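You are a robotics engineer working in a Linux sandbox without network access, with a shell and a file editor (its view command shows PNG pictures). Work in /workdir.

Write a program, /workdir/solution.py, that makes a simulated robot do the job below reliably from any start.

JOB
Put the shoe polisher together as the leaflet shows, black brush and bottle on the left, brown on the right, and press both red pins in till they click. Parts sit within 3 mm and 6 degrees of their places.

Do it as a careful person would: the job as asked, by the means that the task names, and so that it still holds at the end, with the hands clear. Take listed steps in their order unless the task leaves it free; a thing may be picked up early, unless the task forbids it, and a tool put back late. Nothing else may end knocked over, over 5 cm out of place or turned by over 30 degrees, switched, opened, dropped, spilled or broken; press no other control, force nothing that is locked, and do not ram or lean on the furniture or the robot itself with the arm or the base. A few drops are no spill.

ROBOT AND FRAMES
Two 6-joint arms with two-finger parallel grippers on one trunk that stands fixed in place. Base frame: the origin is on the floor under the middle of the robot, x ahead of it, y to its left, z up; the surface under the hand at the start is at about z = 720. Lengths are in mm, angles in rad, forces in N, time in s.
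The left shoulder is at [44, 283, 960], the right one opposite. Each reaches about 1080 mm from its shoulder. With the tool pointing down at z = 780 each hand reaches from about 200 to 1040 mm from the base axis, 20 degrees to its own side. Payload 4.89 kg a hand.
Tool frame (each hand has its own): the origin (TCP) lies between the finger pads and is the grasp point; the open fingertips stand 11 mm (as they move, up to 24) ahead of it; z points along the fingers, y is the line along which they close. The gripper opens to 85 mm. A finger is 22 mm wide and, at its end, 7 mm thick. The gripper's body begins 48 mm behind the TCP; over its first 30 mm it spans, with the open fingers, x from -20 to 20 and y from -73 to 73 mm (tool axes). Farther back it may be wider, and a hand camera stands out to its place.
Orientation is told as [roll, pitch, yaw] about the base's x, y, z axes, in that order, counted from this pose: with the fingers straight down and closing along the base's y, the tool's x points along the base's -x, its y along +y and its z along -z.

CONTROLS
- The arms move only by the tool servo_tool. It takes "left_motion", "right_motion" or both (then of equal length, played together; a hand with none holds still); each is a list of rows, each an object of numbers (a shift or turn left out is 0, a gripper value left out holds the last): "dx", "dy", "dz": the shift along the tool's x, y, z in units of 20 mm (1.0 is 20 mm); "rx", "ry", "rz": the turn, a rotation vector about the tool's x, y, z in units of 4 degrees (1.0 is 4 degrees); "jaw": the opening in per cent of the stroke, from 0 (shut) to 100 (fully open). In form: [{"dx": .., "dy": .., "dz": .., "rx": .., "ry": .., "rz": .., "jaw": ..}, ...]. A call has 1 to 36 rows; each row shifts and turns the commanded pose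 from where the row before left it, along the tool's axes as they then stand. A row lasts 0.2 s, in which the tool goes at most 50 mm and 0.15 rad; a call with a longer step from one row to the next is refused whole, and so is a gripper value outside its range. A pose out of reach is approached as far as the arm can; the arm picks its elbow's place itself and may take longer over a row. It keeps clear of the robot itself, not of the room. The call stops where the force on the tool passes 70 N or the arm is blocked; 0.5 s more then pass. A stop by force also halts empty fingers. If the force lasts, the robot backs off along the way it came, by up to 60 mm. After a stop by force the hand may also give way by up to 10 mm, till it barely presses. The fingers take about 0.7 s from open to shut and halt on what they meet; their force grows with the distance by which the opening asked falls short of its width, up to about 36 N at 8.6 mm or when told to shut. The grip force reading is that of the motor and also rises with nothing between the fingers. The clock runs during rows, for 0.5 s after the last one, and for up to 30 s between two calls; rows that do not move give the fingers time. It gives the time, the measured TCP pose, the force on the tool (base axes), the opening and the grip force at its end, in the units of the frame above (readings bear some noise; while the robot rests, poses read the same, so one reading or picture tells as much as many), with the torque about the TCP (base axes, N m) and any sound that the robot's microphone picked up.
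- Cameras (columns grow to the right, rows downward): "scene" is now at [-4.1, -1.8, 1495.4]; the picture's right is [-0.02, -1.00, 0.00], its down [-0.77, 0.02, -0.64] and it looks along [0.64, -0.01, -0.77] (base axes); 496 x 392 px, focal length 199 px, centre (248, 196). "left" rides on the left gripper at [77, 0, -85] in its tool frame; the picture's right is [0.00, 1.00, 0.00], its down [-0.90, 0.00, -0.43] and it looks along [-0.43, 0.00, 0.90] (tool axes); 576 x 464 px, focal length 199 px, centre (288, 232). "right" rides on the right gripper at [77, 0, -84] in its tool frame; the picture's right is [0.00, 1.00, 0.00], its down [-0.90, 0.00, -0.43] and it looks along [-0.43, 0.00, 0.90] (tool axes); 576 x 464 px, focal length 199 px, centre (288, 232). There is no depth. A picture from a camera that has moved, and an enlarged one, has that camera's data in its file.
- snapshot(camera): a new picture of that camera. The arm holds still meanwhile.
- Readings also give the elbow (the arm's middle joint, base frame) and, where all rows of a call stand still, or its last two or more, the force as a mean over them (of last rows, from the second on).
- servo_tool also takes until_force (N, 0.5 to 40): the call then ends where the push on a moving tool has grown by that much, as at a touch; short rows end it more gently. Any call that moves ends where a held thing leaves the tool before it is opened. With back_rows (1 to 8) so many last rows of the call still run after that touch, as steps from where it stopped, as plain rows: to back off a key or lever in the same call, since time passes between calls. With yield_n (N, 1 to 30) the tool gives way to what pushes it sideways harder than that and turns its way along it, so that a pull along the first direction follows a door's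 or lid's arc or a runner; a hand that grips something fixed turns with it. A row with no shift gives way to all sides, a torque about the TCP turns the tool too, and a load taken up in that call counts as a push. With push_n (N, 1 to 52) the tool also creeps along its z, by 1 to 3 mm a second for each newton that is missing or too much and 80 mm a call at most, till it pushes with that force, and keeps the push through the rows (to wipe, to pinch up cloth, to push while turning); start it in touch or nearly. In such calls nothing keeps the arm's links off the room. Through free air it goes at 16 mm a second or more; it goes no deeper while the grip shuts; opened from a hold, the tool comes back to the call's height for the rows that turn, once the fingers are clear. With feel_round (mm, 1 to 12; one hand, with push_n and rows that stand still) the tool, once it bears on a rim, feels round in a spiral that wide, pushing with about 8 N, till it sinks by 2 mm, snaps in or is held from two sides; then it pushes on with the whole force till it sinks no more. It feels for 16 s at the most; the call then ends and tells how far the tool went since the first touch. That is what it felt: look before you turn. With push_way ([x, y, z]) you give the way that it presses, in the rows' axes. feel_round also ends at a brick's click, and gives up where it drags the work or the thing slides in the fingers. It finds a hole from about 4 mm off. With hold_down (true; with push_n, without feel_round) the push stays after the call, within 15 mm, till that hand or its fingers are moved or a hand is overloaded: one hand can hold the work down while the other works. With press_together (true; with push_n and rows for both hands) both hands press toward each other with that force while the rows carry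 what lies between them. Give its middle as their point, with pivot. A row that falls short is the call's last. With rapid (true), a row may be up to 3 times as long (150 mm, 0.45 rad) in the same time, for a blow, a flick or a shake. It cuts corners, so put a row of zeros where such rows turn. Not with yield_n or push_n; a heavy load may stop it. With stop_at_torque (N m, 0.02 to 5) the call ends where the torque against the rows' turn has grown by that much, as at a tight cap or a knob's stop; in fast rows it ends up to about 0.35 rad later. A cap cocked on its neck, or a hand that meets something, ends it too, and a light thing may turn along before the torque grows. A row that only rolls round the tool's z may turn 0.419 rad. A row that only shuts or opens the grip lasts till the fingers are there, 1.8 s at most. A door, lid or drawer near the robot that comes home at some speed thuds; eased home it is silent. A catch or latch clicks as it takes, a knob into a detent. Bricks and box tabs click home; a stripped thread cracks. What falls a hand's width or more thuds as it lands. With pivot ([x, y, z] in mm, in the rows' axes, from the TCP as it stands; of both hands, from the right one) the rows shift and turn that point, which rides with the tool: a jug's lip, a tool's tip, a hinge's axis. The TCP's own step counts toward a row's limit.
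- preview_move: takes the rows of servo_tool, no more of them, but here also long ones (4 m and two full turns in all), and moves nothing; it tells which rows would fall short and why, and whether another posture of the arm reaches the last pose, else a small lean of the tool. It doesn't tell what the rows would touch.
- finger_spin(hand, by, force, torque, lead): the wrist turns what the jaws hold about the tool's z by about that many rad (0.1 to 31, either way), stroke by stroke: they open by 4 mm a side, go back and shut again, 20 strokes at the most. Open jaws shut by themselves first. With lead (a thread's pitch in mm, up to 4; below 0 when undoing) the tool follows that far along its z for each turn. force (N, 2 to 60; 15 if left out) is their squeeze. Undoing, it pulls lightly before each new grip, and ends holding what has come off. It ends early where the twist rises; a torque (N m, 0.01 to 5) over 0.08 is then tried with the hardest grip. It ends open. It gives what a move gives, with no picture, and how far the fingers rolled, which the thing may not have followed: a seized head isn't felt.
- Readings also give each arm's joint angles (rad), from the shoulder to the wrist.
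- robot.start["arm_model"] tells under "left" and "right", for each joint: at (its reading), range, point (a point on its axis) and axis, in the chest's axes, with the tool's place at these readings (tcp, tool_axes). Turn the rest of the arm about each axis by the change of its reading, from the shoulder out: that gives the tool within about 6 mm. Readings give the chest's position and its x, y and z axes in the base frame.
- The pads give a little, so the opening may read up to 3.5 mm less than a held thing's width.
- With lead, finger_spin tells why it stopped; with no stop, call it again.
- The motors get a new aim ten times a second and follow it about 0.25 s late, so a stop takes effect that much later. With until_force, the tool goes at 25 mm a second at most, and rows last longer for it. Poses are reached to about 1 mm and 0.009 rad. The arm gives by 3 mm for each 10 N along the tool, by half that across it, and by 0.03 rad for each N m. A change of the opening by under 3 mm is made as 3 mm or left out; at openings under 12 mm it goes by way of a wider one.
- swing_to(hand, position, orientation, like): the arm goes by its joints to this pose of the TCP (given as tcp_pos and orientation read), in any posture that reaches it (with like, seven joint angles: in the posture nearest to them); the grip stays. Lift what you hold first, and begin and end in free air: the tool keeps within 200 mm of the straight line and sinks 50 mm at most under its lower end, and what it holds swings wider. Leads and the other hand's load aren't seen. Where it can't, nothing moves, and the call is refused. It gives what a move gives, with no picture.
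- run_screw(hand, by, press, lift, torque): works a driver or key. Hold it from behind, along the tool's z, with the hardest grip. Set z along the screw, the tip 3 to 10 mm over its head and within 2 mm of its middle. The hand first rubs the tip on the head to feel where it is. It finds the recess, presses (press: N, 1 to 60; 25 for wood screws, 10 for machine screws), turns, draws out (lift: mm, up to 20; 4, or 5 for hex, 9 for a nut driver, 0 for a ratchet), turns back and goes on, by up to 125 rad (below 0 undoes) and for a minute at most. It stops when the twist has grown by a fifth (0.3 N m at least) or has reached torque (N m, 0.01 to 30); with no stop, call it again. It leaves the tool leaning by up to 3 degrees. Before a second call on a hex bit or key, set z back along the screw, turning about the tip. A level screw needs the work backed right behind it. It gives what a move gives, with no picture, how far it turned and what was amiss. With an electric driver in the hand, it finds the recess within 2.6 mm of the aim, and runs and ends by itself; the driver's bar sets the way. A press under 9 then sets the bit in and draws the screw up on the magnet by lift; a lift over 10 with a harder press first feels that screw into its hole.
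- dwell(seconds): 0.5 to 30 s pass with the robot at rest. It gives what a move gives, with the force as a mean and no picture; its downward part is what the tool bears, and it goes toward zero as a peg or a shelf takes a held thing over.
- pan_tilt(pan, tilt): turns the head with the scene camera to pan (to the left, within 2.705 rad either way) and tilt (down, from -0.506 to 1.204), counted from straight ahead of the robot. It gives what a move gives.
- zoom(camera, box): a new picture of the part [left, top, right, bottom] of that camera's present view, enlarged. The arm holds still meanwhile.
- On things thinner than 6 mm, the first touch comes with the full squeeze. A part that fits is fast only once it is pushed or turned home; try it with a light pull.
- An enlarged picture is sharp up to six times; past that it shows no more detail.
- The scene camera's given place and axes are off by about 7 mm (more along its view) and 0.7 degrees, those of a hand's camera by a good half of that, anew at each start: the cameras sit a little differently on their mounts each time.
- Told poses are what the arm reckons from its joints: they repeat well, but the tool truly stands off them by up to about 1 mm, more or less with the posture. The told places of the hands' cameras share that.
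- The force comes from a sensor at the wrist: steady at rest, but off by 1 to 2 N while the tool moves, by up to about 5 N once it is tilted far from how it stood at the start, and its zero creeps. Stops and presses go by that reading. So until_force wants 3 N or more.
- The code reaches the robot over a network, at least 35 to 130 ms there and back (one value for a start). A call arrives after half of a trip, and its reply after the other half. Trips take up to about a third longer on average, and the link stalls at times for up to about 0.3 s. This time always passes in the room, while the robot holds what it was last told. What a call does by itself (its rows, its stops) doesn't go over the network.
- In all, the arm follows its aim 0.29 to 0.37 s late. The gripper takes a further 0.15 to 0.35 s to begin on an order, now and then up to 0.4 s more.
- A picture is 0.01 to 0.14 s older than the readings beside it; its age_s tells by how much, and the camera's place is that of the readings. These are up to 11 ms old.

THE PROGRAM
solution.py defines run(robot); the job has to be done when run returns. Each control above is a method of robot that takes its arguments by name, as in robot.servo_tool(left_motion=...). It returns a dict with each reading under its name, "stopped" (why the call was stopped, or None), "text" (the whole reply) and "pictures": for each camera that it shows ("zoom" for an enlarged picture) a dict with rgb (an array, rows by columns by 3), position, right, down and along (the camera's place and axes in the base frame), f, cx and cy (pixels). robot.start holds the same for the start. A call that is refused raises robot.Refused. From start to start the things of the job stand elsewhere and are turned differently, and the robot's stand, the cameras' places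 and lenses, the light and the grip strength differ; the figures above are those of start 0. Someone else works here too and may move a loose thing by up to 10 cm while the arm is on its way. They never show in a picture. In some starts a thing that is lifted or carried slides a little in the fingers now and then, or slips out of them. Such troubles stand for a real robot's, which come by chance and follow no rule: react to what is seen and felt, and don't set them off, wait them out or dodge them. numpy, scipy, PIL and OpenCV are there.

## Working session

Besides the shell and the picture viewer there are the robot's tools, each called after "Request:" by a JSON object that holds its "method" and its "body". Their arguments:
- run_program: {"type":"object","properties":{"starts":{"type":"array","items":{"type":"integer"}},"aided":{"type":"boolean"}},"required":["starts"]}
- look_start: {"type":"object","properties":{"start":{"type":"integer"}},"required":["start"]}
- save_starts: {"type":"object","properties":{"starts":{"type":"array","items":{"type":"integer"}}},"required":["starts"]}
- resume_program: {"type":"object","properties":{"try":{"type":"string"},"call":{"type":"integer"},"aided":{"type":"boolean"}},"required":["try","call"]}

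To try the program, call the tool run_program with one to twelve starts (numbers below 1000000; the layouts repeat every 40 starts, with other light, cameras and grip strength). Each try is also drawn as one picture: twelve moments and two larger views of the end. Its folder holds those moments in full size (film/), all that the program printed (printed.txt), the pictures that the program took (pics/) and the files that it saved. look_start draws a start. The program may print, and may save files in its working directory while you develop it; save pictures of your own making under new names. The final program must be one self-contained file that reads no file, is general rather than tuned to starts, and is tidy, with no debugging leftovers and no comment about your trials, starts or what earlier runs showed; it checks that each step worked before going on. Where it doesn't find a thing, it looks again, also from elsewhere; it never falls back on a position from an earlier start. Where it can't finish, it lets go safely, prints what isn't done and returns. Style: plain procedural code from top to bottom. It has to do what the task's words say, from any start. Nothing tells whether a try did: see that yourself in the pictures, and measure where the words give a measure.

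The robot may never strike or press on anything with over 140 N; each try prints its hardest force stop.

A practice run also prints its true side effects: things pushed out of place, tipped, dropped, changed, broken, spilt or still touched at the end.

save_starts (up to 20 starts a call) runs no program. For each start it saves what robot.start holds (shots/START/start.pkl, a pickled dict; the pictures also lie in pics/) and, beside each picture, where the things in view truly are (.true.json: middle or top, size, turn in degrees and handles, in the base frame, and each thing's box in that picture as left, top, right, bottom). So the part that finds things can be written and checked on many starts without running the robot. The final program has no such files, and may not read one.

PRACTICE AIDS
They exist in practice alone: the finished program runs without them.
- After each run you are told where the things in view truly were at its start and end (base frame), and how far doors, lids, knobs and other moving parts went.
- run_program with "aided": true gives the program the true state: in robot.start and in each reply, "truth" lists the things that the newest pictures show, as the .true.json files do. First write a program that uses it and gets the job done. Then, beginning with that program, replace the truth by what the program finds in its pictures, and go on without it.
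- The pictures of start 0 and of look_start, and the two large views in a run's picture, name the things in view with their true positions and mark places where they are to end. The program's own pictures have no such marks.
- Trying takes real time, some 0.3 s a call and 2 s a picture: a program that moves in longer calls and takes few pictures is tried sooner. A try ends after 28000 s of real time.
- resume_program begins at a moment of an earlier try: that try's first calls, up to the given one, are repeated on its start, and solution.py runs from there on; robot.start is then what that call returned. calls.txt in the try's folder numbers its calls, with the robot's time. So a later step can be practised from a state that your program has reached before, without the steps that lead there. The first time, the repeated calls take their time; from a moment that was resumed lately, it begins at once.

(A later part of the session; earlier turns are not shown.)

```bash
cd /workdir && cat src/10_base.py src/30_fit.py src/35_search.py
```

```text
"""Assembles the shoe polisher in the leaflet's order.

Both hand cameras are calibrated on the polisher. Every part is found by fitting
its shape to pictures, gripped in a way that is checked against a model of the
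table, measured again in the fingers, fitted by feel and checked in its place.
Lengths are in mm, angles in rad unless a name says degrees.
"""
from functools import lru_cache
from itertools import product

import cv2
import numpy as np
from scipy.spatial import ConvexHull
from scipy.spatial.distance import cdist
from scipy.spatial.transform import Rotation

HANDS = ('left', 'right')
SIDE = {'left': 1, 'right': -1}
X, Y, Z = np.eye(3)
DOWN = np.diag([-1.0, 1.0, -1.0])

state = {}


# ---------------------------------------------------------------- geometry

def vec(*values):
    return np.array(values, float)


def unit(v):
    return v / np.maximum(np.linalg.norm(v, axis=-1, keepdims=True), 1e-9)


def turn(axis, degrees):
    return Rotation.from_rotvec(np.radians(degrees) * np.asarray(axis, float)).as_matrix()


def exp(rotvec):
    return Rotation.from_rotvec(rotvec).as_matrix()


def log(matrix):
    return Rotation.from_matrix(matrix).as_rotvec()


def swing(a, b):
    """The shortest rotation that takes direction a to direction b."""
    axis = np.cross(a, b)
    if np.linalg.norm(axis) < 1e-6:
        return np.eye(3) if a @ b > 0 else turn(unit(np.cross(a, vec(0.3, 0.5, 0.8))), 180)
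    return exp(unit(axis) * np.arctan2(np.linalg.norm(axis), a @ b))


def frame(position=(0, 0, 0), axes=np.eye(3)):
    pose = np.eye(4)
    pose[:3, :3], pose[:3, 3] = axes, position
    return pose


def inv(pose):
    return frame(-pose[:3, :3].T @ pose[:3, 3], pose[:3, :3].T)


def apply(pose, points):
    return np.asarray(points, float) @ pose[:3, :3].T + pose[:3, 3]


def shifted(pose, shift):
    return frame(pose[:3, 3] + shift, pose[:3, :3])


def close(first, second, length, angle):
    """Whether two poses differ by less than a length and an angle."""
    change = inv(first) @ second
    return np.linalg.norm(change[:3, 3]) < length and np.linalg.norm(log(change[:3, :3])) < angle


def apart(first, second):
    """The distance of two poses as seen from above."""
    return np.linalg.norm(first[:2, 3] - second[:2, 3])


def without(things, *left_out):
    return [thing for thing in things if not any(thing is other for other in left_out)]


def degrees_between(a, b):
    return np.degrees(np.arccos(np.clip(unit(a) @ unit(b), -1, 1)))


# ---------------------------------------------------------------- pictures

EDGE_BINS = 8
SLOPE_UNIT = 4000
MAT_SPOTS = np.array([(x, y, 0) for x in range(-170, 160, 15) for y in range(-435, 436, 15)])


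def resized(image, scale):
    return cv2.resize(image, None, fx=scale, fy=scale, interpolation=cv2.INTER_AREA)


def per_cent(maps):
    return np.array([np.rint(100 * layer).astype(np.int8) for layer in maps])


def mat_colour(view, rgb):
    """The mat's colour in a picture. A wide view first tells how this camera shows the mat in the present light."""
    seen = apply(inv(viewpoint(view)), MAT_SPOTS)
    pixels = project(view, seen)
    columns, rows = pixels[in_picture(view, pixels) & (seen[:, 2] > 25)].T.astype(int)
    if len(rows) > len(MAT_SPOTS) / 3:
        shades = rgb[rows, columns]
        blueness = shades[:, 2] / (shades[:, 0] + 20)
        state['mat'][view['camera']] = np.median(shades[blueness >= np.median(blueness)], 0)
    usual = state['mat'][view['camera']]
    tint = np.log((rgb + 1) / usual)
    alike = (np.ptp(tint, axis=2) < 0.12) & (abs(tint[..., 1]) < 0.7)
    return np.median(rgb[alike], 0) if alike.mean() > 0.04 else usual


def likeness(view, rgb):
    """For each colour, how well every pixel fits it, from -1 to 1."""
    rgb = cv2.GaussianBlur(rgb, (0, 0), 0.8)
    red, green, blue = cv2.split(rgb * (MAT_COLOUR / mat_colour(view, rgb)).astype(np.float32) + 6)
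    traits = np.log(red / green), np.log(blue / green), np.log((red + green + blue) / 360)
    return [np.clip(np.min([np.minimum(trait - low, high - trait) / softness for trait, (low, high), softness
                            in zip(traits, ranges, (0.04, 0.04, 0.2))], 0), -1, 1) for ranges in COLOURS.values()]


def optics(camera, picture, scale=1.0):
    """The camera of a picture."""
    axes = np.array([picture['right'], picture['down'], picture['along']]).T
    return {'camera': camera, 'told': frame(picture['position'], Rotation.from_matrix(axes).as_matrix()),
            'f': scale * picture['f'], 'centre': scale * vec(picture['cx'], picture['cy']) - 0.5,
            'limit': np.rint(scale * vec(*np.shape(picture['rgb'])[1::-1])) - 1}


def develop(camera, picture, scale=1.0):
    """Turns a picture into a view: its camera, its colours, its gradients and its edge strength by direction."""
    rgb = resized(np.asarray(picture['rgb'], np.float32), scale)
    soft = cv2.GaussianBlur(np.sqrt(rgb + 4), (0, 0), 1.0)
    slope = [cv2.Sobel(soft, -1, *order, ksize=1, scale=0.5) for order in ((1, 0), (0, 1))]
    xx, xy, yy = ((slope[a] * slope[b]).sum(2) for a, b in ((0, 0), (0, 1), (1, 1)))
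    across = [np.sqrt(np.maximum(c * c * xx + 2 * c * s * xy + s * s * yy, 0))
              for c, s in ((float(np.cos(a)), float(np.sin(a))) for a in np.arange(EDGE_BINS) * np.pi / EDGE_BINS)]
    edges = [np.clip((across[k] - 2 * across[k - EDGE_BINS // 2] - 0.1) / 0.4, 0, 1) for k in range(EDGE_BINS)]
    view = optics(camera, picture, scale)
    return {**view, 'slope': [(SLOPE_UNIT * layer).astype(np.int16) for layer in slope],
            'edges': per_cent(edges), 'colours': per_cent(likeness(view, rgb)), 'screens': []}


def viewpoint(view):
    return inv(state['base'][view['camera']]) @ view['told'] @ state['mount'][view['camera']]


def project(view, points):
    """Pixels of points that are given in the camera's frame."""
    return view['centre'] + view['f'] * points[..., :2] / np.maximum(points[..., 2:], 1)


def in_picture(view, pixels, margin=3):
    return ((pixels > margin) & (pixels < view['limit'] - margin)).all(-1)


def lookup(maps, layer, pixels):
    columns, rows = (np.clip(np.rint(pixels[..., k]), 0, maps.shape[2 - k] - 1).astype(int) for k in (0, 1))
    return maps[layer, rows, columns].astype(np.float32)


def blurred(maps, sigma):
    return np.array([cv2.GaussianBlur(layer.astype(np.float32), (0, 0), sigma) for layer in maps])


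def showing(edges, eyes):
    """Edges that show from an eye: outlines, and sharp creases between two faces that are seen."""
    first, second = (eyes @ edges[:, k].T > (edges[:, k] * edges[:, 0]).sum(1) for k in (2, 3))
    smooth = abs((edges[:, 2] * edges[:, 3]).sum(-1) - 0.9) < 0.095
    return (first != second) | (first & second & ~smooth)


def edge_normals(points, tangents):
    """Directions across edges in the picture, from points and tangents in the camera's frame."""
    along = tangents[..., :2] * points[..., 2:] - points[..., :2] * tangents[..., 2:]
    return unit(along[..., ::-1] * (-1, 1))


def edge_bins(normals):
    return np.rint(np.arctan2(normals[..., 1], normals[..., 0]) * EDGE_BINS / np.pi).astype(int) % EDGE_BINS


def visible_edges(form, pose, view, others):
    """The edges of a shape at a pose that nothing hides in this view."""
    camera = viewpoint(view)
    eye = camera[:3, 3]
    edges = form['edges'][showing(form['edges'], apply(inv(pose), eye))]
    points = apply(pose, edges[:, 0])
    seen = apply(inv(camera), points)
    free = in_picture(view, project(view, seen)) & (seen[:, 2] > 25)
    screens = join([solids(form['blocks'], pose)] + others + view['screens'])
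    free[free] = ~hidden(screens, points[free], eye)
    return edges[free]


# ---------------------------------------------------------------- fitting shapes to edges

def best_shift(view, pixels, normals, span):
    """The shift in the picture, up to span pixels, that lays an outline on the most edges."""
    step = max(1.0, span / 24)
    steps = np.arange(-span, span + 0.1, step)
    shifts = np.stack(np.meshgrid(steps, steps), -1).reshape(-1, 2)
    hits = lookup(blurred(view['edges'], 1.2 * step), edge_bins(normals), pixels + shifts[:, None]).mean(1)
    return shifts[np.argmax(hits * (1 - 0.15 * ((shifts / span) ** 2).sum(1)))]


def nearest_edges(view, pixels, normals, reach):
    """For each point, how far along its normal the likeliest edge lies, and whether there is one."""
    spread = np.linspace(-1, 1, 25)
    probes = (pixels[:, None] + (reach[:, None] * spread)[..., None] * normals[:, None]).astype(np.float32)
    dx, dy = (cv2.remap(layer, probes[..., 0], probes[..., 1], cv2.INTER_CUBIC) / SLOPE_UNIT for layer in view['slope'])
    nx, ny = normals[:, 0, None, None], normals[:, 1, None, None]
    across, along = np.linalg.norm(dx * nx + dy * ny, axis=2), np.linalg.norm(dy * nx - dx * ny, axis=2)
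    before, here, after = across[:, :-2], across[:, 1:-1], across[:, 2:]
    peaks = (here > before) & (here >= after) & (here > 0.13) & (here > 1.5 * along[:, 1:-1])
    pick = np.arange(len(pixels)), (peaks * np.minimum(here, 0.8) * np.exp(-1.2 * spread[1:-1] ** 2)).argmax(1)
    fraction = 0.5 * (before - after)[pick] / np.minimum((before - 2 * here + after)[pick], -1e-6)
    return reach * (spread[1:-1][pick[1]] + np.clip(fraction, -1, 1) / 12), peaks[pick]


def nudge(values):
    return frame(values[:3], exp(np.radians(values[3:6])))


def fit(form, pose, views, doubt, others=(), span=0.0, reaches=(3, 2, 1.2, 0.8), basis=np.eye(4), mount_doubt=None):
    """Moves a shape till its edges lie on those in the views.

    doubt tells how far the pose may be off, in mm and degrees about the basis (a frame of the shape).
    With span, each view is first searched that many mm around. With mount_doubt the camera's seat is
    fitted as well. Returns the pose, the share of edge points that found their edge, and the seat's change.
    """
    doubt = np.maximum(np.r_[doubt, mount_doubt or ()], 1e-3)
    values, support = np.zeros(len(doubt)), 0.0
    cameras = [inv(viewpoint(view)) for view in views]

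    def moved(x):
        return pose @ basis @ nudge(x) @ inv(basis), nudge(x[6:]) if mount_doubt else np.eye(4)

    def misses(x):
        placed, seat = moved(x)
        return np.concatenate([((project(view, apply(inv(seat) @ camera @ placed, points)) - targets) * weights).sum(1)
                               for view, camera, points, targets, weights in matches])

    for stage, reach in enumerate(reaches):
        placed, seat = moved(values)
        matches, total = [], 0
        for view, camera in zip(views, cameras):
            edges = visible_edges(form, placed, view, list(others))
            if len(edges) < 6:
                continue
            into = inv(seat) @ camera @ placed
            seen = apply(into, edges[:, 0])
            pixels, normals = project(view, seen), edge_normals(seen, edges[:, 1] @ into[:3, :3].T)
            scale = view['f'] / seen[:, 2]
            if span and stage == 0:
                pixels = pixels + best_shift(view, pixels, normals, span * np.median(scale))
            offsets, found = nearest_edges(view, pixels, normals, np.maximum(reach * scale, 2.0))
            weights = normals / np.maximum(0.3 * reach * scale, 0.5)[:, None]
            targets = pixels + offsets[:, None] * normals
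            matches.append((view, camera, edges[found, 0], targets[found], weights[found]))
            total += len(edges)
        if total == 0:
            return pose, 0.0, np.eye(4)
        for _ in range(2):
            miss = misses(values)
            slopes = np.stack([(misses(values + 1e-3 * step) - miss) / 1e-3 for step in np.eye(len(values))], 1)
            change = np.zeros(len(values))
            for repeat in range(8):
                trust = 0.25 / (1 + (miss + slopes @ change) ** 2) if repeat else np.full(len(miss), 0.1)
                change = -np.linalg.solve(slopes.T @ (slopes * trust[:, None]) + np.diag(doubt ** -2),
                                          slopes.T @ (trust * miss) + values / doubt ** 2)
            values = values + change
        support = np.sum(abs(misses(values)) < 2) / total
    placed, seat = moved(values)
    return placed, support, seat


# ---------------------------------------------------------------- searching

def over(piece, points):
    return (abs(points[..., :2] - piece['pose'][:2, 3]) < piece['half'][:2]).all(-1)


def ground(points):
    """The height of what lies under points: the polisher's plate, the mat or the table."""
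    return np.where(over(PLATE, points), 12.0, np.where(over(MAT, points), 0.0, -9.0))


def sharpness(view, point):
    """Pixels for each mm at a point, or 0 where the view doesn't hold it."""
    camera = viewpoint(view)
    seen = apply(inv(camera), point)
    covered = view['screens'] and hidden(join(view['screens']), point[None], camera[:3, 3])[0]
    return view['f'] / seen[2] if seen[2] > 25 and in_picture(view, project(view, seen)) and not covered else 0.0


def open_pixels(view, others):
    """Where in a view no known thing is; what is flat doesn't count."""
    mask = np.ones(view['edges'].shape[1:], np.uint8)
    into = inv(viewpoint(view))
    for group in others + view['screens']:
        for corners in group['corners'][group['corners'][..., 2].max(1) > 15]:
            seen = apply(into, corners)
            if (seen[:, 2] > 8).sum() > 2:
                pixels = np.clip(project(view, seen[seen[:, 2] > 8]), -8000, 8000)
                cv2.fillConvexPoly(mask, cv2.convexHull(np.rint(pixels).astype(np.int32)), 0)
    return mask.astype(np.float32)


def evidence(form, view, others, spot):
    """A view's colours and edges round a spot, without the known things, at two scales that suit the shape."""
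    into = inv(viewpoint(view))
    seen = apply(into, spot)
    size = form['size'] * view['f'] / max(seen[2], 60)
    low, high = (np.clip(project(view, seen) + sign * 3 * size, 0, view['limit'] - 8).astype(int) for sign in (-1, 1))
    window = np.s_[low[1]:high[1] + 8, low[0]:high[0] + 8]
    mask, shrink = open_pixels(view, others)[window] / 100, min(1.0, 45 / size)
    colours, edges = (np.array([resized(layer[window] * mask, shrink) for layer in layers])
                      for layers in (view['colours'], view['edges']))
    scales = []
    for sigma in (max(0.09 * size * shrink, 1.3), max(0.03 * size * shrink, 0.8)):
        lines = blurred(edges, sigma)
        lines = np.clip((lines - 0.6 * lines.mean(0)) * (1 + sigma), 0, 1)
        scales.append([np.pad(maps, ((0, 0), (1, 1), (1, 1))) for maps in (blurred(colours, sigma), lines)])
    centre = (view['centre'] - low + 0.5) * shrink + 0.5
    return {'into': into, 'f': view['f'] * shrink, 'centre': centre, 'scales': scales}


def rate(form, poses, clues, scale):
    """How well a shape at each of many poses explains the colours and edges."""
    skin, edges = form['few skin'], form['few edges']
    total = np.zeros(len(poses))
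    for clue in clues:
        colours, lines = clue['scales'][scale]
        placed = (clue['into'] @ poses).astype(np.float32)
        axes, origins = placed[:, :3, :3].transpose(0, 2, 1), placed[:, None, :3, 3]
        eyes = -(origins @ placed[:, :3, :3])
        facing = np.maximum((unit(eyes[:, 0]) @ skin[:, 3:6].T), 0) * skin[:, 6]
        shades = lookup(colours, skin[:, 7].astype(int), project(clue, skin[:, :3] @ axes + origins))
        total += (facing * shades).sum(1) / (0.5 * facing.sum(1) + skin[:, 6].sum() / 8)
        which, edge = np.nonzero(showing(edges, eyes[:, 0]))
        seen, tangents = ((edges[:, k] @ axes)[which, edge] for k in (0, 1))
        seen += origins[which, 0]
        hits = lookup(lines, edge_bins(edge_normals(seen, tangents)), project(clue, seen))
        total += 2 * np.bincount(which, hits, len(poses)) / np.maximum(np.bincount(which, None, len(poses)), 1)
    return total / len(clues)


def jostle(poses, mm, degrees, rng):
    """Copies of poses, each shifted and turned at random; mm and degrees are the spreads along x, y, z."""
    moved = poses.copy()
    moved[:, :3, 3] += rng.normal(0, 1, (len(poses), 3)) * mm
    moved[:, :3, :3] = exp(np.radians(rng.normal(0, 1, (len(poses), 3)) * degrees)) @ poses[:, :3, :3]
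    return moved


def best_poses(form, spot, clues, rng):
    """The poses near a spot that explain the views best: many tries, of which the better ones are refined."""
    size, count, leans = form['size'], 900, form['kind'] == 'guard'
    floor = 0.0 if form['kind'] == 'polisher' else ground(spot)
    tries = []
    for rest in form['rests']:
        poses = np.tile(shifted(rest, vec(*spot[:2], floor)), (count, 1, 1))
        poses[:, :3, :3] = exp(np.radians(form['sway']) * rng.uniform(-1, 1, (count, 1)) * Z) @ rest[:3, :3]
        poses = jostle(poses, vec(0.25, 0.25, 0) * size, 0, rng)
        if leans:
            poses[::2] = jostle(poses[::2], 0, vec(18, 18, 0), rng)
            poses[::2, 2, 3] = floor - (poses[::2, 2, :3] @ form['hull'].T).min(1)
        tries.append(poses[np.argsort(-rate(form, poses, clues, 0))[:40 // len(form['rests'])]])
    poses = np.vstack(tries)
    for stage, spread in enumerate((1, 1, 0.7, 0.7, 0.5, 0.5, 0.35, 0.25, 0.2, 0.12, 0.08)):
        free = leans or stage > 5 and form['kind'] in ('ring', 'pin')
        brood = jostle(np.repeat(poses, 24, 0), spread * size * vec(0.12, 0.12, 0.08 * free),
                       spread * vec(7 * free, 7 * free, min(12, form['sway'] / 6)), rng).reshape(-1, 24, 4, 4)
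        brood[:, 0] = poses
        scores = rate(form, brood.reshape(-1, 4, 4), clues, int(stage > 5)).reshape(-1, 24)
        order = np.argsort(-scores.max(1))[:max(int(0.75 * len(poses)), 4)]
        poses = brood[order, scores[order].argmax(1)]
    return poses[:2]


def colour_marks(form, pose, views, others):
    """The share of a shape's visible skin that has its colour, and of the space just round it that hasn't."""
    skin = form['few skin']
    points, normals = apply(pose, skin[:, :3]), skin[:, 3:6] @ pose[:3, :3].T
    screens = others + cradle(form, pose) + [solids([TABLE])]
    neighbours = [group for group in others if group['size'].max() < SHAPES['leaflet']['size'] - 20]
    inside, outside, witnesses = np.full(2, 1e-6), vec(0.24, 0.3), 0
    for view in views:
        camera = viewpoint(view)
        weights = np.maximum((unit(camera[:3, 3] - points) * normals).sum(1), 0) * skin[:, 6]
        seen = apply(inv(camera), points)
        pixels = project(view, seen)
        free = in_picture(view, pixels) & (seen[:, 2] > 25) & (weights > 0)
        free[free] = ~hidden(join(screens + view['screens']), points[free], camera[:3, 3])
        shades = (lookup(view['colours'], skin[free, 7].astype(int), pixels[free]) + 100) / 200
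        inside += weights[free] @ shades, weights[free].sum()
        if weights[free].sum() > 0.25 * weights.sum():
            witnesses += 1
            contour = cv2.convexHull(project(view, apply(inv(camera) @ pose, form['hull'])).astype(np.float32))[:, 0]
            contour = np.linspace(contour, np.roll(contour, 1, 0), 4, endpoint=False)
            lengths = np.linalg.norm(contour[1] - contour[0], axis=1) / np.ptp(contour[0], axis=0).max()
            spokes = contour - pixels.mean(0)
            halo = contour + 0.15 * spokes + 2 * unit(spokes)
            weights = lengths * in_picture(view, halo) * lookup(open_pixels(view, neighbours)[None], 0, halo)
            unlike = (100 - lookup(view['colours'], form['blocks'][0]['colour'], halo)) / 200
            outside += (weights * unlike).sum(), weights.sum()
    return (inside[0] / inside[1], outside[0] / outside[1]) if witnesses >= min(2, len(views)) else (0.0, 0.0)


def settle(form, pose, views, others, doubt, span=0.0, basis=np.eye(4), wide=False):
    """Fits a shape from a rough pose, if wide from a very rough one; returns the pose and a mark from 0 to 1."""
    screens, reach = others + cradle(form, pose), np.clip(form['size'] / 12, 2, 4)
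    if wide:
        reaches = form['size'] / vec(5, 5, 7, 7, 10, 14)
        pose = fit(form, pose, views, 3 * np.asarray(doubt), screens, span, reaches, basis)[0]
    reaches = (reach, reach, 0.7 * reach, 1.2, 0.9)
    pose, support, _ = fit(form, pose, views, doubt, screens, 0 if wide else span, reaches, basis)
    inside, outside = colour_marks(form, pose, views, others)
    return pose, float(np.sqrt(support * inside * outside))


def best_fit(fits, lead=0.0):
    """The fit with the best mark; the first one has a lead."""
    best = max(fits, key=lambda pair: pair[1])
    return best if best[1] > fits[0][1] + lead else fits[0]


def colour_votes(form, views, others, spots):
    """For a grid of spots, how much more the views show the shape's colours there than round about."""
    votes, maps = np.zeros(spots.shape[:2]), []
    for view in views:
        mask = open_pixels(view, others)
        sigma = 0.2 * form['size'] * view['f'] / max(np.linalg.norm(viewpoint(view)[:3, 3] - spots, axis=2).min(), 150)
        shades = [(mask * view['colours'][piece['colour']] / 100 + mask) / 2
                  for piece in form['blocks'][:form['telltale']]]
        maps.append(blurred([mask] + shades, np.clip(sigma, 1, 14)).astype(np.float16))
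    for rest in form['rests'][:2]:
        points = spots + (ground(spots) + rest[2, 3])[..., None] * Z
        sums = np.zeros((1 + form['telltale'], *votes.shape))
        for view, layers in zip(views, maps):
            seen = apply(inv(viewpoint(view)), points)
            pixels = project(view, seen)
            in_view = in_picture(view, pixels) & (seen[..., 2] > 25)
            sums += [lookup(layers, k, pixels) * in_view for k in range(len(layers))]
        votes = np.maximum(votes, form['telltale'] * sums[1:].min(0) / (sums[0] + 0.7))
    return votes - 0.8 * cv2.GaussianBlur(votes, (0, 0), 6)


def seek(form, views, others, low, high, count=1):
    """Looks for things of one shape between two corners on the table; returns (pose, mark), the best first."""
    rng = np.random.default_rng(len(views))
    step = max(form['size'] / 4, 4.0)
    spots = np.stack(np.meshgrid(np.arange(low[0], high[0], step), np.arange(low[1], high[1], step), 0.0), -1)[:, :, 0]
    untried = np.ones(spots.shape[:2], bool)
    found, masked = [], list(others)
    votes = colour_votes(form, views, masked, spots)
    for _ in range(2 * count + 5):
        peak = np.unravel_index((votes * untried).argmax(), votes.shape)
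        if votes[peak] * untried[peak] < 0.07 or sum(mark > SURE for _, mark in found) >= count:
            break
        untried &= np.linalg.norm(spots - spots[peak], axis=2) > form['size']
        spot = spots[peak] + form['rests'][0][:3, 3]
        near = sorted((view for view in views if sharpness(view, spot)), key=lambda view: -sharpness(view, spot))[:4]
        if not near:
            continue
        clues, pose, mark = [evidence(form, view, masked, spot) for view in near], None, -1.0
        for again in range(4):
            tries = best_poses(form, pose[:3, 3] if again % 2 else spot, clues, rng)
            pose, mark = best_fit([(pose, mark)] + [settle(form, start, near, masked, (4, 4, 4, 6, 6, 6), wide=wide)
                                                    for start in tries for wide in (False, True)])
            if not (0.2 < mark < 0.9 if form['kind'] == 'guard' else 0.35 < mark < 0.6 and not again):
                break
        points = apply(pose, form['few skin'][:, :3])
        clash = masked and (distance(join(masked), points) < 0.5).mean() > 0.25
        grounded = -14 < points[:, 2].min() < 30 or form['kind'] == 'polisher' and abs(pose[2, 3]) < 50
        if mark > form['least'] and grounded and not clash:
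            found.append((pose, mark))
            masked.append(solids(form['blocks'], pose))
            votes = colour_votes(form, views, masked, spots)
    return sorted(found, key=lambda pair: -pair[1])[:count]
```

```bash
cd /workdir && cat src/15_shapes.py src/20_motion.py; diff -r v/src_ctx8a src | head -300
```

```text
# ---------------------------------------------------------------- shapes

# Ranges of log(red / green), log(blue / green) and log(brightness) in a picture that is balanced on the mat.
COLOURS = {
    'green': ((-3, -0.2), (-1, -0.03), (-4, 2)),
    'red': ((0.75, 4), (-0.6, 0.3), (-2, 2)),
    'yellow': ((-0.05, 0.45), (-4, -0.55), (-1.2, 2)),
    'black': ((-0.3, 0.2), (-0.3, 0.2), (-5, -0.75)),
    'grey': ((-0.12, 0.12), (-0.15, 0.09), (-2.5, 0.1)),
    'brown': ((0.32, 0.8), (-0.9, -0.15), (-3, 0.1)),
    'white': ((-0.11, 0.12), (-0.27, 0.03), (-0.5, 2)),
    'wood': ((0.01, 0.24), (-0.42, -0.1), (-1.3, 2)),
    'blue': ((-2, -0.2), (0.27, 2), (-3, 2)),
    'metal': ((-0.12, 0.11), (-0.18, 0.1), (-0.6, 2)),
}
MAT_COLOUR = vec(95, 115, 135)
# Marks for how well a shape fits the pictures.
FAIR, SURE = 0.5, 0.68
SLAB_ANGLES = np.radians(np.arange(0, 180, 15))
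SLABS = np.vstack([np.c_[np.cos(SLAB_ANGLES), np.sin(SLAB_ANGLES), 0 * SLAB_ANGLES], Z])
SPOKES = np.array([turn(Z, angle) @ X + sign * Z for angle in range(15, 360, 30) for sign in (1, -1)])
ALONG_Y = turn(X, -90)


def block(centre, half, colour='black', radius=0.0, axes=np.eye(3)):
    """A box rounded about its z. One without height is only a line drawn on a face."""
    return {'pose': frame(centre, axes), 'half': vec(*half), 'radius': radius, 'colour': list(COLOURS).index(colour)}


def rod(low, high, radius, colour='black', base=np.eye(4)):
    return block(apply(base, Z * (low + high) / 2), (radius, radius, abs(high - low) / 2), colour, radius, base[:3, :3])


def outline(piece, spacing):
    """Points round a block's waist with their outward normals and the length that each stands for."""
    radius, core = piece['radius'], piece['half'][:2] - piece['radius']
    rows = []
    for quarter in range(4):
        normal = turn(Z, 90 * quarter)[:2, 0]
        ahead = vec(-normal[1], normal[0])
        length = 2 * abs(core @ ahead)
        count = int(np.ceil(length / spacing - 0.3)) + (length > 1)
        rows += [[*(normal * (abs(core @ normal) + radius) + ahead * length * ((k + 0.5) / count - 0.5)),
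                  *normal, length / count] for k in range(count)]
        count = int(np.ceil(1.57 * radius / spacing)) + 2 * (radius > 0)
        for k in range(count):
            spoke = turn(Z, 90 * (quarter + (k + 0.5) / count))[:2, 0]
            rows.append([*(core * (normal + ahead) + radius * spoke), *spoke, 1.57 * radius / count])
    rows = np.array(rows)
    return np.c_[rows[:, :2], 0 * rows[:, 0]], np.c_[rows[:, 2:4], 0 * rows[:, 0]], rows[:, 4]


def levels(half, spacing):
    count = int(np.ceil(2 * half / spacing))
    return (np.arange(count) + 0.5) * 2 * half / max(count, 1) - half


def block_edges(piece, spacing):
    """Rows of point, tangent and the normals of the two faces that meet there."""
    height = piece['half'][2]
    points, normals, _ = outline(piece, spacing if height else spacing / 2)
    up = np.tile(Z, (len(points), 1))
    tangents = np.cross(up, normals)
    if height == 0:
        return np.stack([points, tangents, up, up], 1)
    rows = [np.stack([points + sign * height * up, tangents, normals, sign * up], 1) for sign in (1, -1)]
    radius, core = piece['radius'], piece['half'] - piece['radius']
    sweep = 10 if radius else 90
    for angle in np.arange(sweep / 2, 360, sweep):
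        spoke, before, after = (turn(Z, angle + part * sweep)[:, 0] for part in (0, -0.5, 0.5))
        rows += [[[core * np.sign(spoke) + radius * spoke + Z * z, Z, before, after]] for z in levels(height, spacing)]
    return np.vstack(rows)


def block_skin(piece, spacing):
    """Surface points, their normals and the area that each stands for."""
    (points, normals, lengths), half = outline(piece, spacing), piece['half']
    heights = levels(half[2], spacing)
    rows = [np.c_[points + Z * z, normals, lengths * 2 * half[2] / len(heights)] for z in heights]
    face = np.array([[x, y, 0] for x in levels(half[0], spacing) for y in levels(half[1], spacing)])
    area = 4 * half[0] * half[1] / len(face)
    face = face[np.linalg.norm(np.maximum(abs(face[:, :2]) - half[:2] + piece['radius'], 0), axis=1) <= piece['radius']]
    rows += [np.c_[face + sign * half[2] * Z, np.tile([0, 0, sign, area], (len(face), 1))] for sign in (1, -1)]
    return np.vstack(rows)


def solids(blocks, pose=np.eye(4)):
    """Each block as the space between 13 pairs of planes."""
    blocks = [piece for piece in blocks if piece['half'][2] > 0]
    places = np.array([pose @ piece['pose'] for piece in blocks])
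    half = np.array([piece['half'] for piece in blocks])
    radius = np.array([[piece['radius']] for piece in blocks])
    axes = places[:, :3, :3].transpose(0, 2, 1)
    corners = (half - radius * (1, 1, 0))[:, None] * np.sign(SPOKES) + radius[:, None] * SPOKES * (1, 1, 0)
    return {'centre': places[:, :3, 3], 'normals': SLABS @ axes, 'support': (half - radius) @ abs(SLABS).T + radius,
            'corners': corners @ axes + places[:, None, :3, 3], 'size': np.linalg.norm(half, axis=1)}


def join(groups):
    return {key: np.concatenate([group[key] for group in groups]) for key in groups[0]}


def slab_distance(across):
    side, end = across[..., :-1].max(-1), across[..., -1]
    return np.where((side > 0) & (end > 0), np.hypot(side, end), np.maximum(side, end))


def distances(group, points):
    """How far each point is from each solid; below zero inside."""
    offsets = np.einsum('nkj,nj->nk', group['normals'], group['centre'])
    across = (points @ group['normals'].reshape(-1, 3).T).reshape(len(points), *offsets.shape) - offsets
    return slab_distance(abs(across) - group['support'])


def distance(group, points):
    return distances(group, points).min(1)


def cloud(points):
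    """Points in small bunches, for a quick test against solids."""
    bunches = [points]
    while len(bunches[0]) > 40:
        bunches = [half for bunch in bunches
                   for half in np.array_split(bunch[np.argsort(bunch[:, np.ptp(bunch, axis=0).argmax()])], 2)]
    bunches = np.array([np.resize(bunch, bunches[0].shape) for bunch in bunches])
    middles = (bunches.max(1) + bunches.min(1)) / 2
    return {'bunches': bunches, 'middles': middles, 'radii': np.linalg.norm(bunches - middles[:, None], axis=2).max(1)}


def clearance(group, points, pose, within):
    """The least distance of a cloud at a pose from the solids, but no more than `within`."""
    middles = apply(pose, points['middles'])
    near = (cdist(middles, group['centre']) - points['radii'][:, None]).min(0) < group['size'] + within
    group = {key: values[near] for key, values in group.items()}
    bunch, solid = np.nonzero(distances(group, middles) - points['radii'][:, None] < within)
    offsets = apply(pose, points['bunches'][bunch]) - group['centre'][solid, None]
    across = abs(offsets @ group['normals'][solid].transpose(0, 2, 1)) - group['support'][solid, None]
    return float(slab_distance(across).min(initial=within))


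def hidden(group, points, eye):
    """Which points lie behind a solid as seen from the eye."""
    rays, centres = points - eye, group['centre'] - eye
    closest = np.clip(rays @ centres.T / (rays ** 2).sum(1)[:, None], 0, 1)[..., None] * rays[:, None]
    ray, solid = np.nonzero(np.linalg.norm(closest - centres, axis=2) < group['size'])
    normals = group['normals'][solid]
    pace = np.einsum('nkj,nj->nk', normals, rays[ray])
    pace = np.where(abs(pace) < 1e-6, 1e-6, pace)
    middle, half = np.einsum('nkj,nj->nk', normals, centres[solid]) / pace, (group['support'][solid] - 0.4) / abs(pace)
    enter, leave = (middle - half).max(1), (middle + half).min(1)
    return np.bincount(ray, (leave > enter) & (enter < 1) & (enter > 0), len(points)) > 0


def shape(blocks, spacing, rests=(np.eye(3),), bevel=0.0, **facts):
    """What looking and planning need to know of a thing made of blocks; rests are the ways it can lie.

    It is told by the colours of its first `telltale` blocks, may stand turned by `sway` degrees either way,
    and counts as found from the mark `least` on. A fit from a good guess has a `lead` over the others.
    """
    edges, skin = [], []
    for piece in blocks:
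        others = [other for other in blocks if other is not piece and other['half'][2] > 0]
        axes, flat = piece['pose'][:3, :3], piece['half'][2] == 0
        rows = block_edges(piece, spacing) @ axes.T
        rows[:, 0] += piece['pose'][:3, 3]
        edges.append(rows[distance(solids(others), rows[:, 0]) > 1.1] if others and not flat else rows)
        if not flat:
            rows = block_skin(piece, spacing)
            rows = np.c_[apply(piece['pose'], rows[:, :3]), rows[:, 3:6] @ axes.T, rows[:, 6],
                         np.full(len(rows), piece['colour'])]
            skin.append(rows[distance(solids(others), rows[:, :3]) > 0.1] if others else rows)
    edges, skin = np.vstack(edges), np.vstack(skin)
    hull = np.vstack([edges[:, 0], skin[:, :3]])
    edges[:, 0] -= bevel * (edges[:, 2] + edges[:, 3]) * ((edges[:, 2] * edges[:, 3]).sum(1) < 0.5)[:, None]
    rng = np.random.default_rng(0)
    return {'telltale': 1, 'sway': 180, 'least': FAIR, 'lead': 0.04, **facts,
            'blocks': blocks, 'edges': edges, 'skin': skin,
            'hull': hull[ConvexHull(hull).vertices], 'cloud': cloud(hull),
            'few edges': rng.permutation(edges)[:250].astype(np.float32),
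            'few skin': rng.permutation(skin)[:170].astype(np.float32),
            'rests': [frame(-Z * (hull @ axes[2]).min(), axes) for axes in rests],
            'size': np.linalg.norm(hull, axis=1).max()}


# The polisher's own frame is the frame of the whole job: origin on the mat under its middle, y along the shaft.
SHAFT_HEIGHT, COLLAR, SHAFT_END = 66.0, 74.0, 179.5
PIN_HOLE, WELL, SOCKET = vec(0, 166.5, 71.8), vec(0, 29, 96.1), vec(62, 116, 30)
GUARD_MIDDLE = vec(-24, 0, 61)
MAT = block((-10, 0, -4.5), (180, 450, 4.5))
PLATE = block((0, 0, 6), (80, 175, 6), 'grey', 18)
TABLE = block((0, 0, -59), (1500, 1500, 50))


def ring_shape(radius, thickness, colour, spacing, foot, hub=0):
    half, faces = thickness / 2, [frame(axes=turn(X, angle)) for angle in (0, 180)]
    blocks = [rod(-half, half, radius, colour)] + [rod(-half - 0.2, half + 0.2, hub, 'wood')] * (hub > 0)
    blocks += [rod(half, half, circle, base=face) for face in faces for circle in (6.3, hub) if circle]
    return shape(blocks, spacing, (ALONG_Y, np.eye(3)), 0.25, kind='ring', radius=radius, thickness=thickness,
                 foot=foot, lead=0.25 if hub else 0.04)


def cradle(form, pose):
    """The wooden frame round the foot of a ring that stands on its rim, as a list of solids."""
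    if form['kind'] != 'ring' or abs(pose[2, 2]) > 0.5 or pose[2, 3] > form['radius'] + 5:
        return []
    ahead = unit(np.cross(pose[:3, 2], Z))
    return [solids([block((*pose[:2, 3], form['foot'][2]), form['foot'], axes=np.c_[ahead, np.cross(Z, ahead), Z])])]


def bottle_shape(colour):
    return shape([rod(-37, -24, 17, colour), rod(-24, 4, 17, 'white'), rod(4, 16, 17, colour),
                  rod(16, 37.5, 10, colour)], 7, (np.eye(3), ALONG_Y), 0.25, kind='bottle', telltale=2)


def guard_shape():
    bends = np.array([[0, 0, 18], [0, 0, 86], [-7.5, 0, 99], [-22, 0, 106], [-52.3, 0, 106]]) - GUARD_MIDDLE
    plates = [block((a + b) / 2, (1.8, 43.8, np.linalg.norm(b - a) / 2), 'green', axes=swing(Z, unit(b - a)))
              for a, b in zip(bends, bends[1:])]
    return shape(plates + [block(vec(0, 0, 9) - GUARD_MIDDLE, (4, 30, 9), 'green'),
                           block(vec(-38.3, 0, 114.6) - GUARD_MIDDLE, (7, 18, 7), 'green')], 10,
                 (turn(Y, -65), np.eye(3), turn(Y, 90), turn(X, 90), turn(X, -90)), kind='guard')


def polisher_shape():
    blocks = [block((0, 0, 54), (55, 60, 42), 'green', 15), PLATE]
    for side in (1, -1):
        shaft = frame(Z * SHAFT_HEIGHT, turn(X, -90 * side))
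        blocks += [rod(60, 63, 20, 'metal', shaft), rod(63, COLLAR, 13, 'metal', shaft),
                   rod(COLLAR, SHAFT_END - 3, 6, 'metal', shaft), rod(SHAFT_END, SHAFT_END, 3.3, base=shaft),
                   block(SOCKET * (1, side, 0) + Z * 21, (10.8, 36.8, 9), 'metal'),
                   block(SOCKET * (1, side, 1), (4.5, 30.5, 0)), rod(0, 0, 2.4, base=frame(PIN_HOLE * (1, side, 1))),
                   rod(0, 0, 17.5, base=frame(WELL * (1, side, 1))), rod(0, 0, 23, base=frame(WELL * (1, side, 1)))]
    return shape(blocks, 11, kind='polisher', sway=40, least=0.42)


def gripper_shape(opening):
    """The hand in its tool frame, as blocks."""
    tip, inner = fingertip(opening), opening / 2
    blocks = [block((0, 0, -75), (20, 42, 27)), rod(-250, -102, 39), block((82, 0, -101), (18, 15, 17)),
              block((45, 0, -108), (20, 15, 8)), block((-42, 0, -103), (13, 20, 19))]
    for side in (1, -1):
        blocks += [block((0, side * (inner + 3.5), tip - 18.75), (11, 3.5, 18.75)),
                   block((0, side * (inner + 10.2), tip - 22), (11, 3.3, 16)),
                   block((0, side * (inner + 17), tip - 48), (15, 14, 10)),
                   block((0, side * (inner / 4 + 53), -62 - inner / 2), (12, 12, 12)),
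                   block((0, side * (inner / 2 + 36), tip / 2 - 74), (19.5, 15 + inner / 8, tip / 2 + 16))]
    return blocks


def fingertip(opening):
    """How far the fingertips stand ahead of the TCP."""
    return np.sqrt(57.15 ** 2 - (opening / 2 - 5.2) ** 2) - 32.3


SHAPES = {
    'polisher': polisher_shape(),
    'flange': ring_shape(19, 8, 'metal', 5, (23, 11, 5)),
    'black brush': ring_shape(44.5, 30, 'black', 8, (35, 22, 5), 22),
    'brown brush': ring_shape(44.5, 30, 'brown', 8, (35, 22, 5), 22),
    'spacer': ring_shape(13, 16, 'yellow', 5, (17, 15, 3)),
    'buff': ring_shape(43, 22, 'white', 8, (34, 18, 4)),
    'pin': shape([rod(-8, 8, 7, 'red'), rod(-27.5, -8, 1.75, 'metal')], 3, (ALONG_Y, turn(X, 180)), 0.25, kind='pin'),
    'black bottle': bottle_shape('black'),
    'brown bottle': bottle_shape('brown'),
    'guard': guard_shape(),
    'post': shape([rod(-11, 11, 7.5, 'wood'), rod(11, 11, 2.4)], 4, kind='fixture'),
    'stand': shape([block((0, 0, 0), (10.5, 36.5, 8), 'wood'), block((0, 0, 8), (4.7, 30.7, 0))], 7, kind='fixture'),
    'bowl': shape([rod(0, 25, 64, 'blue'), rod(-25, 0, 52, 'blue')], 14, kind='fixture', least=0.3),
    'nail brush': shape([block((0, 0, 12), (18, 50, 8), 'red', 5), block((0, 0, -8), (15, 46, 12))], 10,
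                        kind='fixture'),
    'leaflet': shape([block((0, 0, 0), (152, 210, 1.5), 'white')], 24, (turn(Y, -60),), kind='fixture', sway=20),
}


# ---------------------------------------------------------------- arm

SHOULDER = vec(60, 420, 960)
WRIST_OFFSET, UPPER_ARM, FOREARM, WRIST_LINK, TOOL_LENGTH = 134, 425, 392, 100, 242
PAD_GIVE = 1.0


def posture(hand, pose):
    """The wrist's roll and the places of the arm's joints for a tool pose, or None if it is out of easy reach."""
    mirror, base = vec(1, SIDE[hand], 1), state['base'][hand]
    pose = base @ pose
    along, across = pose[:3, 2] * mirror, pose[:3, 0] * mirror
    wrist = pose[:3, 3] * mirror - TOOL_LENGTH * along
    offset = wrist - SHOULDER
    radius = np.hypot(offset[0], offset[1])
    if radius < 210 or wrist[0] < 190 or wrist[1] < -300:
        return None
    bearing = np.arctan2(offset[1], offset[0]) + np.arcsin(WRIST_OFFSET / radius)
    ahead, normal = vec(np.cos(bearing), np.sin(bearing), 0), vec(-np.sin(bearing), np.cos(bearing), 0)
    if abs(along @ normal) > 0.9:
        return None
    link = unit((along @ ahead) * Z - along[2] * ahead)
    knuckle = wrist - WRIST_LINK * link + WRIST_OFFSET * normal
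    out, up = (knuckle - SHOULDER) @ ahead, knuckle[2] - SHOULDER[2]
    span = np.hypot(out, up)
    roll = np.arctan2(np.linalg.det([link, across, along]), -link @ across)
    if not 230 < span < UPPER_ARM + FOREARM - 8 or out < 60 or abs(roll) > 2.97:
        return None
    lift = np.arctan2(up, out) + np.arccos((UPPER_ARM ** 2 + span ** 2 - FOREARM ** 2) / (2 * UPPER_ARM * span))
    elbow = SHOULDER + UPPER_ARM * (np.cos(lift) * ahead + np.sin(lift) * Z)
    joints = np.vstack([wrist, wrist - WRIST_LINK * link, np.linspace(knuckle, elbow, 5)]) * mirror
    return {'roll': roll, 'bearing': bearing, 'joints': apply(inv(base), joints)}


def tool(hand):
    """The measured pose of a tool."""
    reply = state['reply']
    axes = Rotation.from_euler('xyz', reply[hand + '_orientation']).as_matrix() @ DOWN
    return inv(state['base'][hand]) @ frame(reply[hand + '_tcp_pos'], axes)


def gap(hand):
    return state['reply'][hand + '_finger_gap']


def other_hand(hand):
    return HANDS[1 - HANDS.index(hand)]


def arm_solids(hand):
    arm = posture(hand, tool(hand))
    links = [solids([block(joint, (55, 55, 55), radius=55) for joint in arm['joints']])] if arm else []
    return join([solids(gripper_shape(gap(hand)), tool(hand))] + links)


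def between(hand, start, end, step=35.0):
    """Poses on the straight way from start to end; the wrist rolls the way its joint allows."""
    lean = [log(swing(-Z, pose[:3, 2])) for pose in (start, end)]
    upright = [exp(-tilt) @ pose[:3, :3] @ DOWN for tilt, pose in zip(lean, (start, end))]
    yaw = [np.arctan2(axes[1, 0], axes[0, 0]) for axes in upright]
    spin = (yaw[1] - yaw[0] + np.pi) % (2 * np.pi) - np.pi
    arms = [posture(hand, pose) for pose in (start, end)]
    if all(arms):
        wanted = SIDE[hand] * sum(sign * (arm['roll'] + arm['bearing']) for sign, arm in zip((-1, 1), arms))
        spin += 2 * np.pi * np.round((wanted - spin) / (2 * np.pi))
    shift = end[:3, 3] - start[:3, 3]
    angle = np.degrees(np.hypot(spin, np.linalg.norm(lean[1] - lean[0])))
    count = int(np.ceil(max(np.linalg.norm(shift) / step, angle / 7, 0.5)))
    return [frame(start[:3, 3] + t * shift,
                  exp(lean[0] + t * (lean[1] - lean[0])) @ exp(Z * (yaw[0] + t * spin)) @ DOWN)
            for t in np.arange(1, count + 1) / count]


def play(hand, poses, opening=None, **options):
    """Runs the tool through closely spaced poses and keeps track of its commanded pose."""
    for first in range(0, len(poses), 36):
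        rows, start = [], state['aim'][hand]
        aim = start
        for pose in poses[first:first + 36]:
            step = inv(aim) @ pose
            values = [*step[:3, 3] / 20, *np.degrees(log(step[:3, :3])) / 4]
            rows.append(dict(zip(('dx', 'dy', 'dz', 'rx', 'ry', 'rz'), (round(float(v), 5) for v in values))))
            aim = pose
        if opening is not None:
            rows[0]['jaw'] = float(np.clip(opening / 0.85, 0, 100))
        reply = state['reply'] = state['robot'].servo_tool(**{hand + '_motion': rows}, **options)
        state['heard'] += reply['text'].lower()
        if 'left the tool' in reply['text']:
            state['reply'] = state['robot'].dwell(seconds=1.0)
        now = tool(hand)
        if reply['stopped'] or 'push_n' in options:
            way = unit(aim[:3, 3] - start[:3, 3])
            on_line = shifted(start, way * (way @ (now[:3, 3] - start[:3, 3])))
            straight = 'push_n' not in options and np.allclose(on_line[:3, :3], now[:3, :3], atol=0.03)
            state['aim'][hand] = on_line if straight and np.linalg.norm(on_line - now) < 2.5 else now
            return reply['stopped']
        if np.linalg.norm(reply[hand + '_contact_force']) < 4:
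            miss, twist = now[:3, 3] - aim[:3, 3], log(now[:3, :3] @ aim[:3, :3].T)
            aim = frame(aim[:3, 3] + miss - np.clip(miss, -0.55, 0.55),
                        exp(twist - np.clip(twist, -0.005, 0.005)) @ aim[:3, :3])
        state['aim'][hand] = aim
    return None


def move(hand, *targets, step=35.0, opening=None, rest=0, **options):
    """Goes through the target poses in straight lines; returns why it stopped early, if it did."""
    poses = [state['aim'][hand]]
    for target in targets:
        poses += between(hand, poses[-1], target, step)
    return play(hand, poses[1:] + poses[-1:] * rest, opening, **options)


def set_jaw(hand, opening):
    play(hand, [state['aim'][hand]] * (3 + int(abs(opening - gap(hand)) / 22)), opening)


diff -r v/src_ctx8a/15_shapes.py src/15_shapes.py
12c12
<     'wood': ((0.1, 0.33), (-0.6, -0.18), (-0.8, 2)),
---
>     'wood': ((0.01, 0.24), (-0.42, -0.1), (-1.3, 2)),
14c14
<     'metal': ((-0.12, 0.13), (-0.22, 0.08), (-0.5, 2)),
---
>     'metal': ((-0.12, 0.11), (-0.18, 0.1), (-0.6, 2)),
diff -r v/src_ctx8a/30_fit.py src/30_fit.py
4a5
> MAT_SPOTS = np.array([(x, y, 0) for x in range(-170, 160, 15) for y in range(-435, 436, 15)])
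15c16,31
< def likeness(rgb):
---
> def mat_colour(view, rgb):
>     """The mat's colour in a picture. A wide view first tells how this camera shows the mat in the present light."""
>     seen = apply(inv(viewpoint(view)), MAT_SPOTS)
>     pixels = project(view, seen)
>     columns, rows = pixels[in_picture(view, pixels) & (seen[:, 2] > 25)].T.astype(int)
>     if len(rows) > len(MAT_SPOTS) / 3:
>         shades = rgb[rows, columns]
>         blueness = shades[:, 2] / (shades[:, 0] + 20)
>         state['mat'][view['camera']] = np.median(shades[blueness >= np.median(blueness)], 0)
>     usual = state['mat'][view['camera']]
>     tint = np.log((rgb + 1) / usual)
>     alike = (np.ptp(tint, axis=2) < 0.12) & (abs(tint[..., 1]) < 0.7)
>     return np.median(rgb[alike], 0) if alike.mean() > 0.04 else usual
> 
> 
> def likeness(view, rgb):
17,19c33,34
<     bluish = (rgb[..., 2] > 1.25 * rgb[..., 0] + 3) & (rgb[..., 2] > 1.08 * rgb[..., 1])
<     mat = np.median(rgb[bluish], 0) if bluish.mean() > 0.04 else MAT_COLOUR
<     red, green, blue = cv2.split(cv2.GaussianBlur(rgb, (0, 0), 0.8) * (MAT_COLOUR / mat).astype(np.float32) + 6)
---
>     rgb = cv2.GaussianBlur(rgb, (0, 0), 0.8)
>     red, green, blue = cv2.split(rgb * (MAT_COLOUR / mat_colour(view, rgb)).astype(np.float32) + 6)
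42,43c57,59
<     return {**optics(camera, picture, scale), 'slope': [(SLOPE_UNIT * layer).astype(np.int16) for layer in slope],
<             'edges': per_cent(edges), 'colours': per_cent(likeness(rgb)), 'screens': []}
---
>     view = optics(camera, picture, scale)
>     return {**view, 'slope': [(SLOPE_UNIT * layer).astype(np.int16) for layer in slope],
>             'edges': per_cent(edges), 'colours': per_cent(likeness(view, rgb)), 'screens': []}
diff -r v/src_ctx8a/40_table.py src/40_table.py
171,173c171,173
< def add_missing(names, views):
<     """Searches the views for those of the named things that aren't all known."""
<     behind_mat = [solids([block((270, 0, 8), (100, 600, 8))])]
---
> def add_missing(names, views, refuted=()):
>     """Searches the views for those of the named things that aren't all known; returns the new ones."""
>     behind_mat, found = [solids([block((270, 0, 8), (100, 600, 8))])], []
176c176,177
<             others = known() + behind_mat * (name == 'stand')
---
>             others = known() + [solids(thing['form']['blocks'], thing['pose']) for thing in refuted]
>             others += behind_mat * (name == 'stand')
180c181,182
<                     new_thing(name, pose)
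---
>                     found.append(new_thing(name, pose))
>     return found
273c275,278
<     """Looks for the missing parts: round the place where one was lost, or else all over the table."""
---
>     """Looks for the missing parts: round the place where one was lost, or else all over the table.
> 
>     What it finds has to stand a close look.
>     """
280c285,291
<     add_missing(PARTS, views + head_views())
---
>     views, refuted = views + head_views(), []
>     for _ in range(3):
>         false = [thing for thing in add_missing(PARTS, views, refuted) if not still_there(thing, 0.35)]
>         if not false:
>             break
>         state['things'] = without(state['things'], *false)
>         refuted += false
307,308c318,319
< def look_again(thing):
<     """Measures a thing anew from two sides; forgets it if it isn't there."""
---
> def still_there(thing, least=FAIR):
>     """Measures a thing anew from two or three sides; tells whether it is there."""
313c324,328
<     if not confirm(thing, views) and not confirm(thing, views + peek(hand, thing, eyes_of(views))):
---
>     return confirm(thing, views, least) or confirm(thing, views + peek(hand, thing, eyes_of(views)), least)
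> 
> 
> def look_again(thing):
>     if not still_there(thing):
diff -r v/src_ctx8a/50_plan.py src/50_plan.py
36c36
<         found += [pinch(chord, Y, turn(Y, lean) @ -Z, 80, 11, 0, 3.0) for lean in (35, 45)]
---
>         found += [pinch(chord, Y, turn(Y, lean) @ -Z, 80, 11, 0, 4.0) for lean in (35, 45)]
diff -r v/src_ctx8a/60_job.py src/60_job.py
249a250,251
>     if thing['name'] != 'guard':
>         thing['pose'] = thing['pose'] @ frame(axes=turn(Z, 11))  # the next grips meet other spots of a round part
340c342
<     """Poses in which a thing could lie on the mat clear of everything, the best first."""
---
>     """Poses in which a thing could lie on the mat, clear of everything and of where picks failed, the best first."""
354c356
<                     if space > 6:
---
>                     if space > 6 and all(apart(pick, pose) > 90 for _, pick in thing['tried']):
391c393
<         later = plan_later(dict(thing, pose=pose, tried=[], was=thing), goal, steps)
---
>         later = plan_later(dict(thing, pose=pose, was=thing), goal, steps)
600a603,604
>         elif stuck % 4 == 0 and stuck and job and any(thing is other for other in loose(*PARTS)):
>             shove(thing)
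610c614
<                  mount={camera: np.eye(4) for camera in cameras},
---
>                  mount={camera: np.eye(4) for camera in cameras}, mat={camera: MAT_COLOUR for camera in cameras},
```

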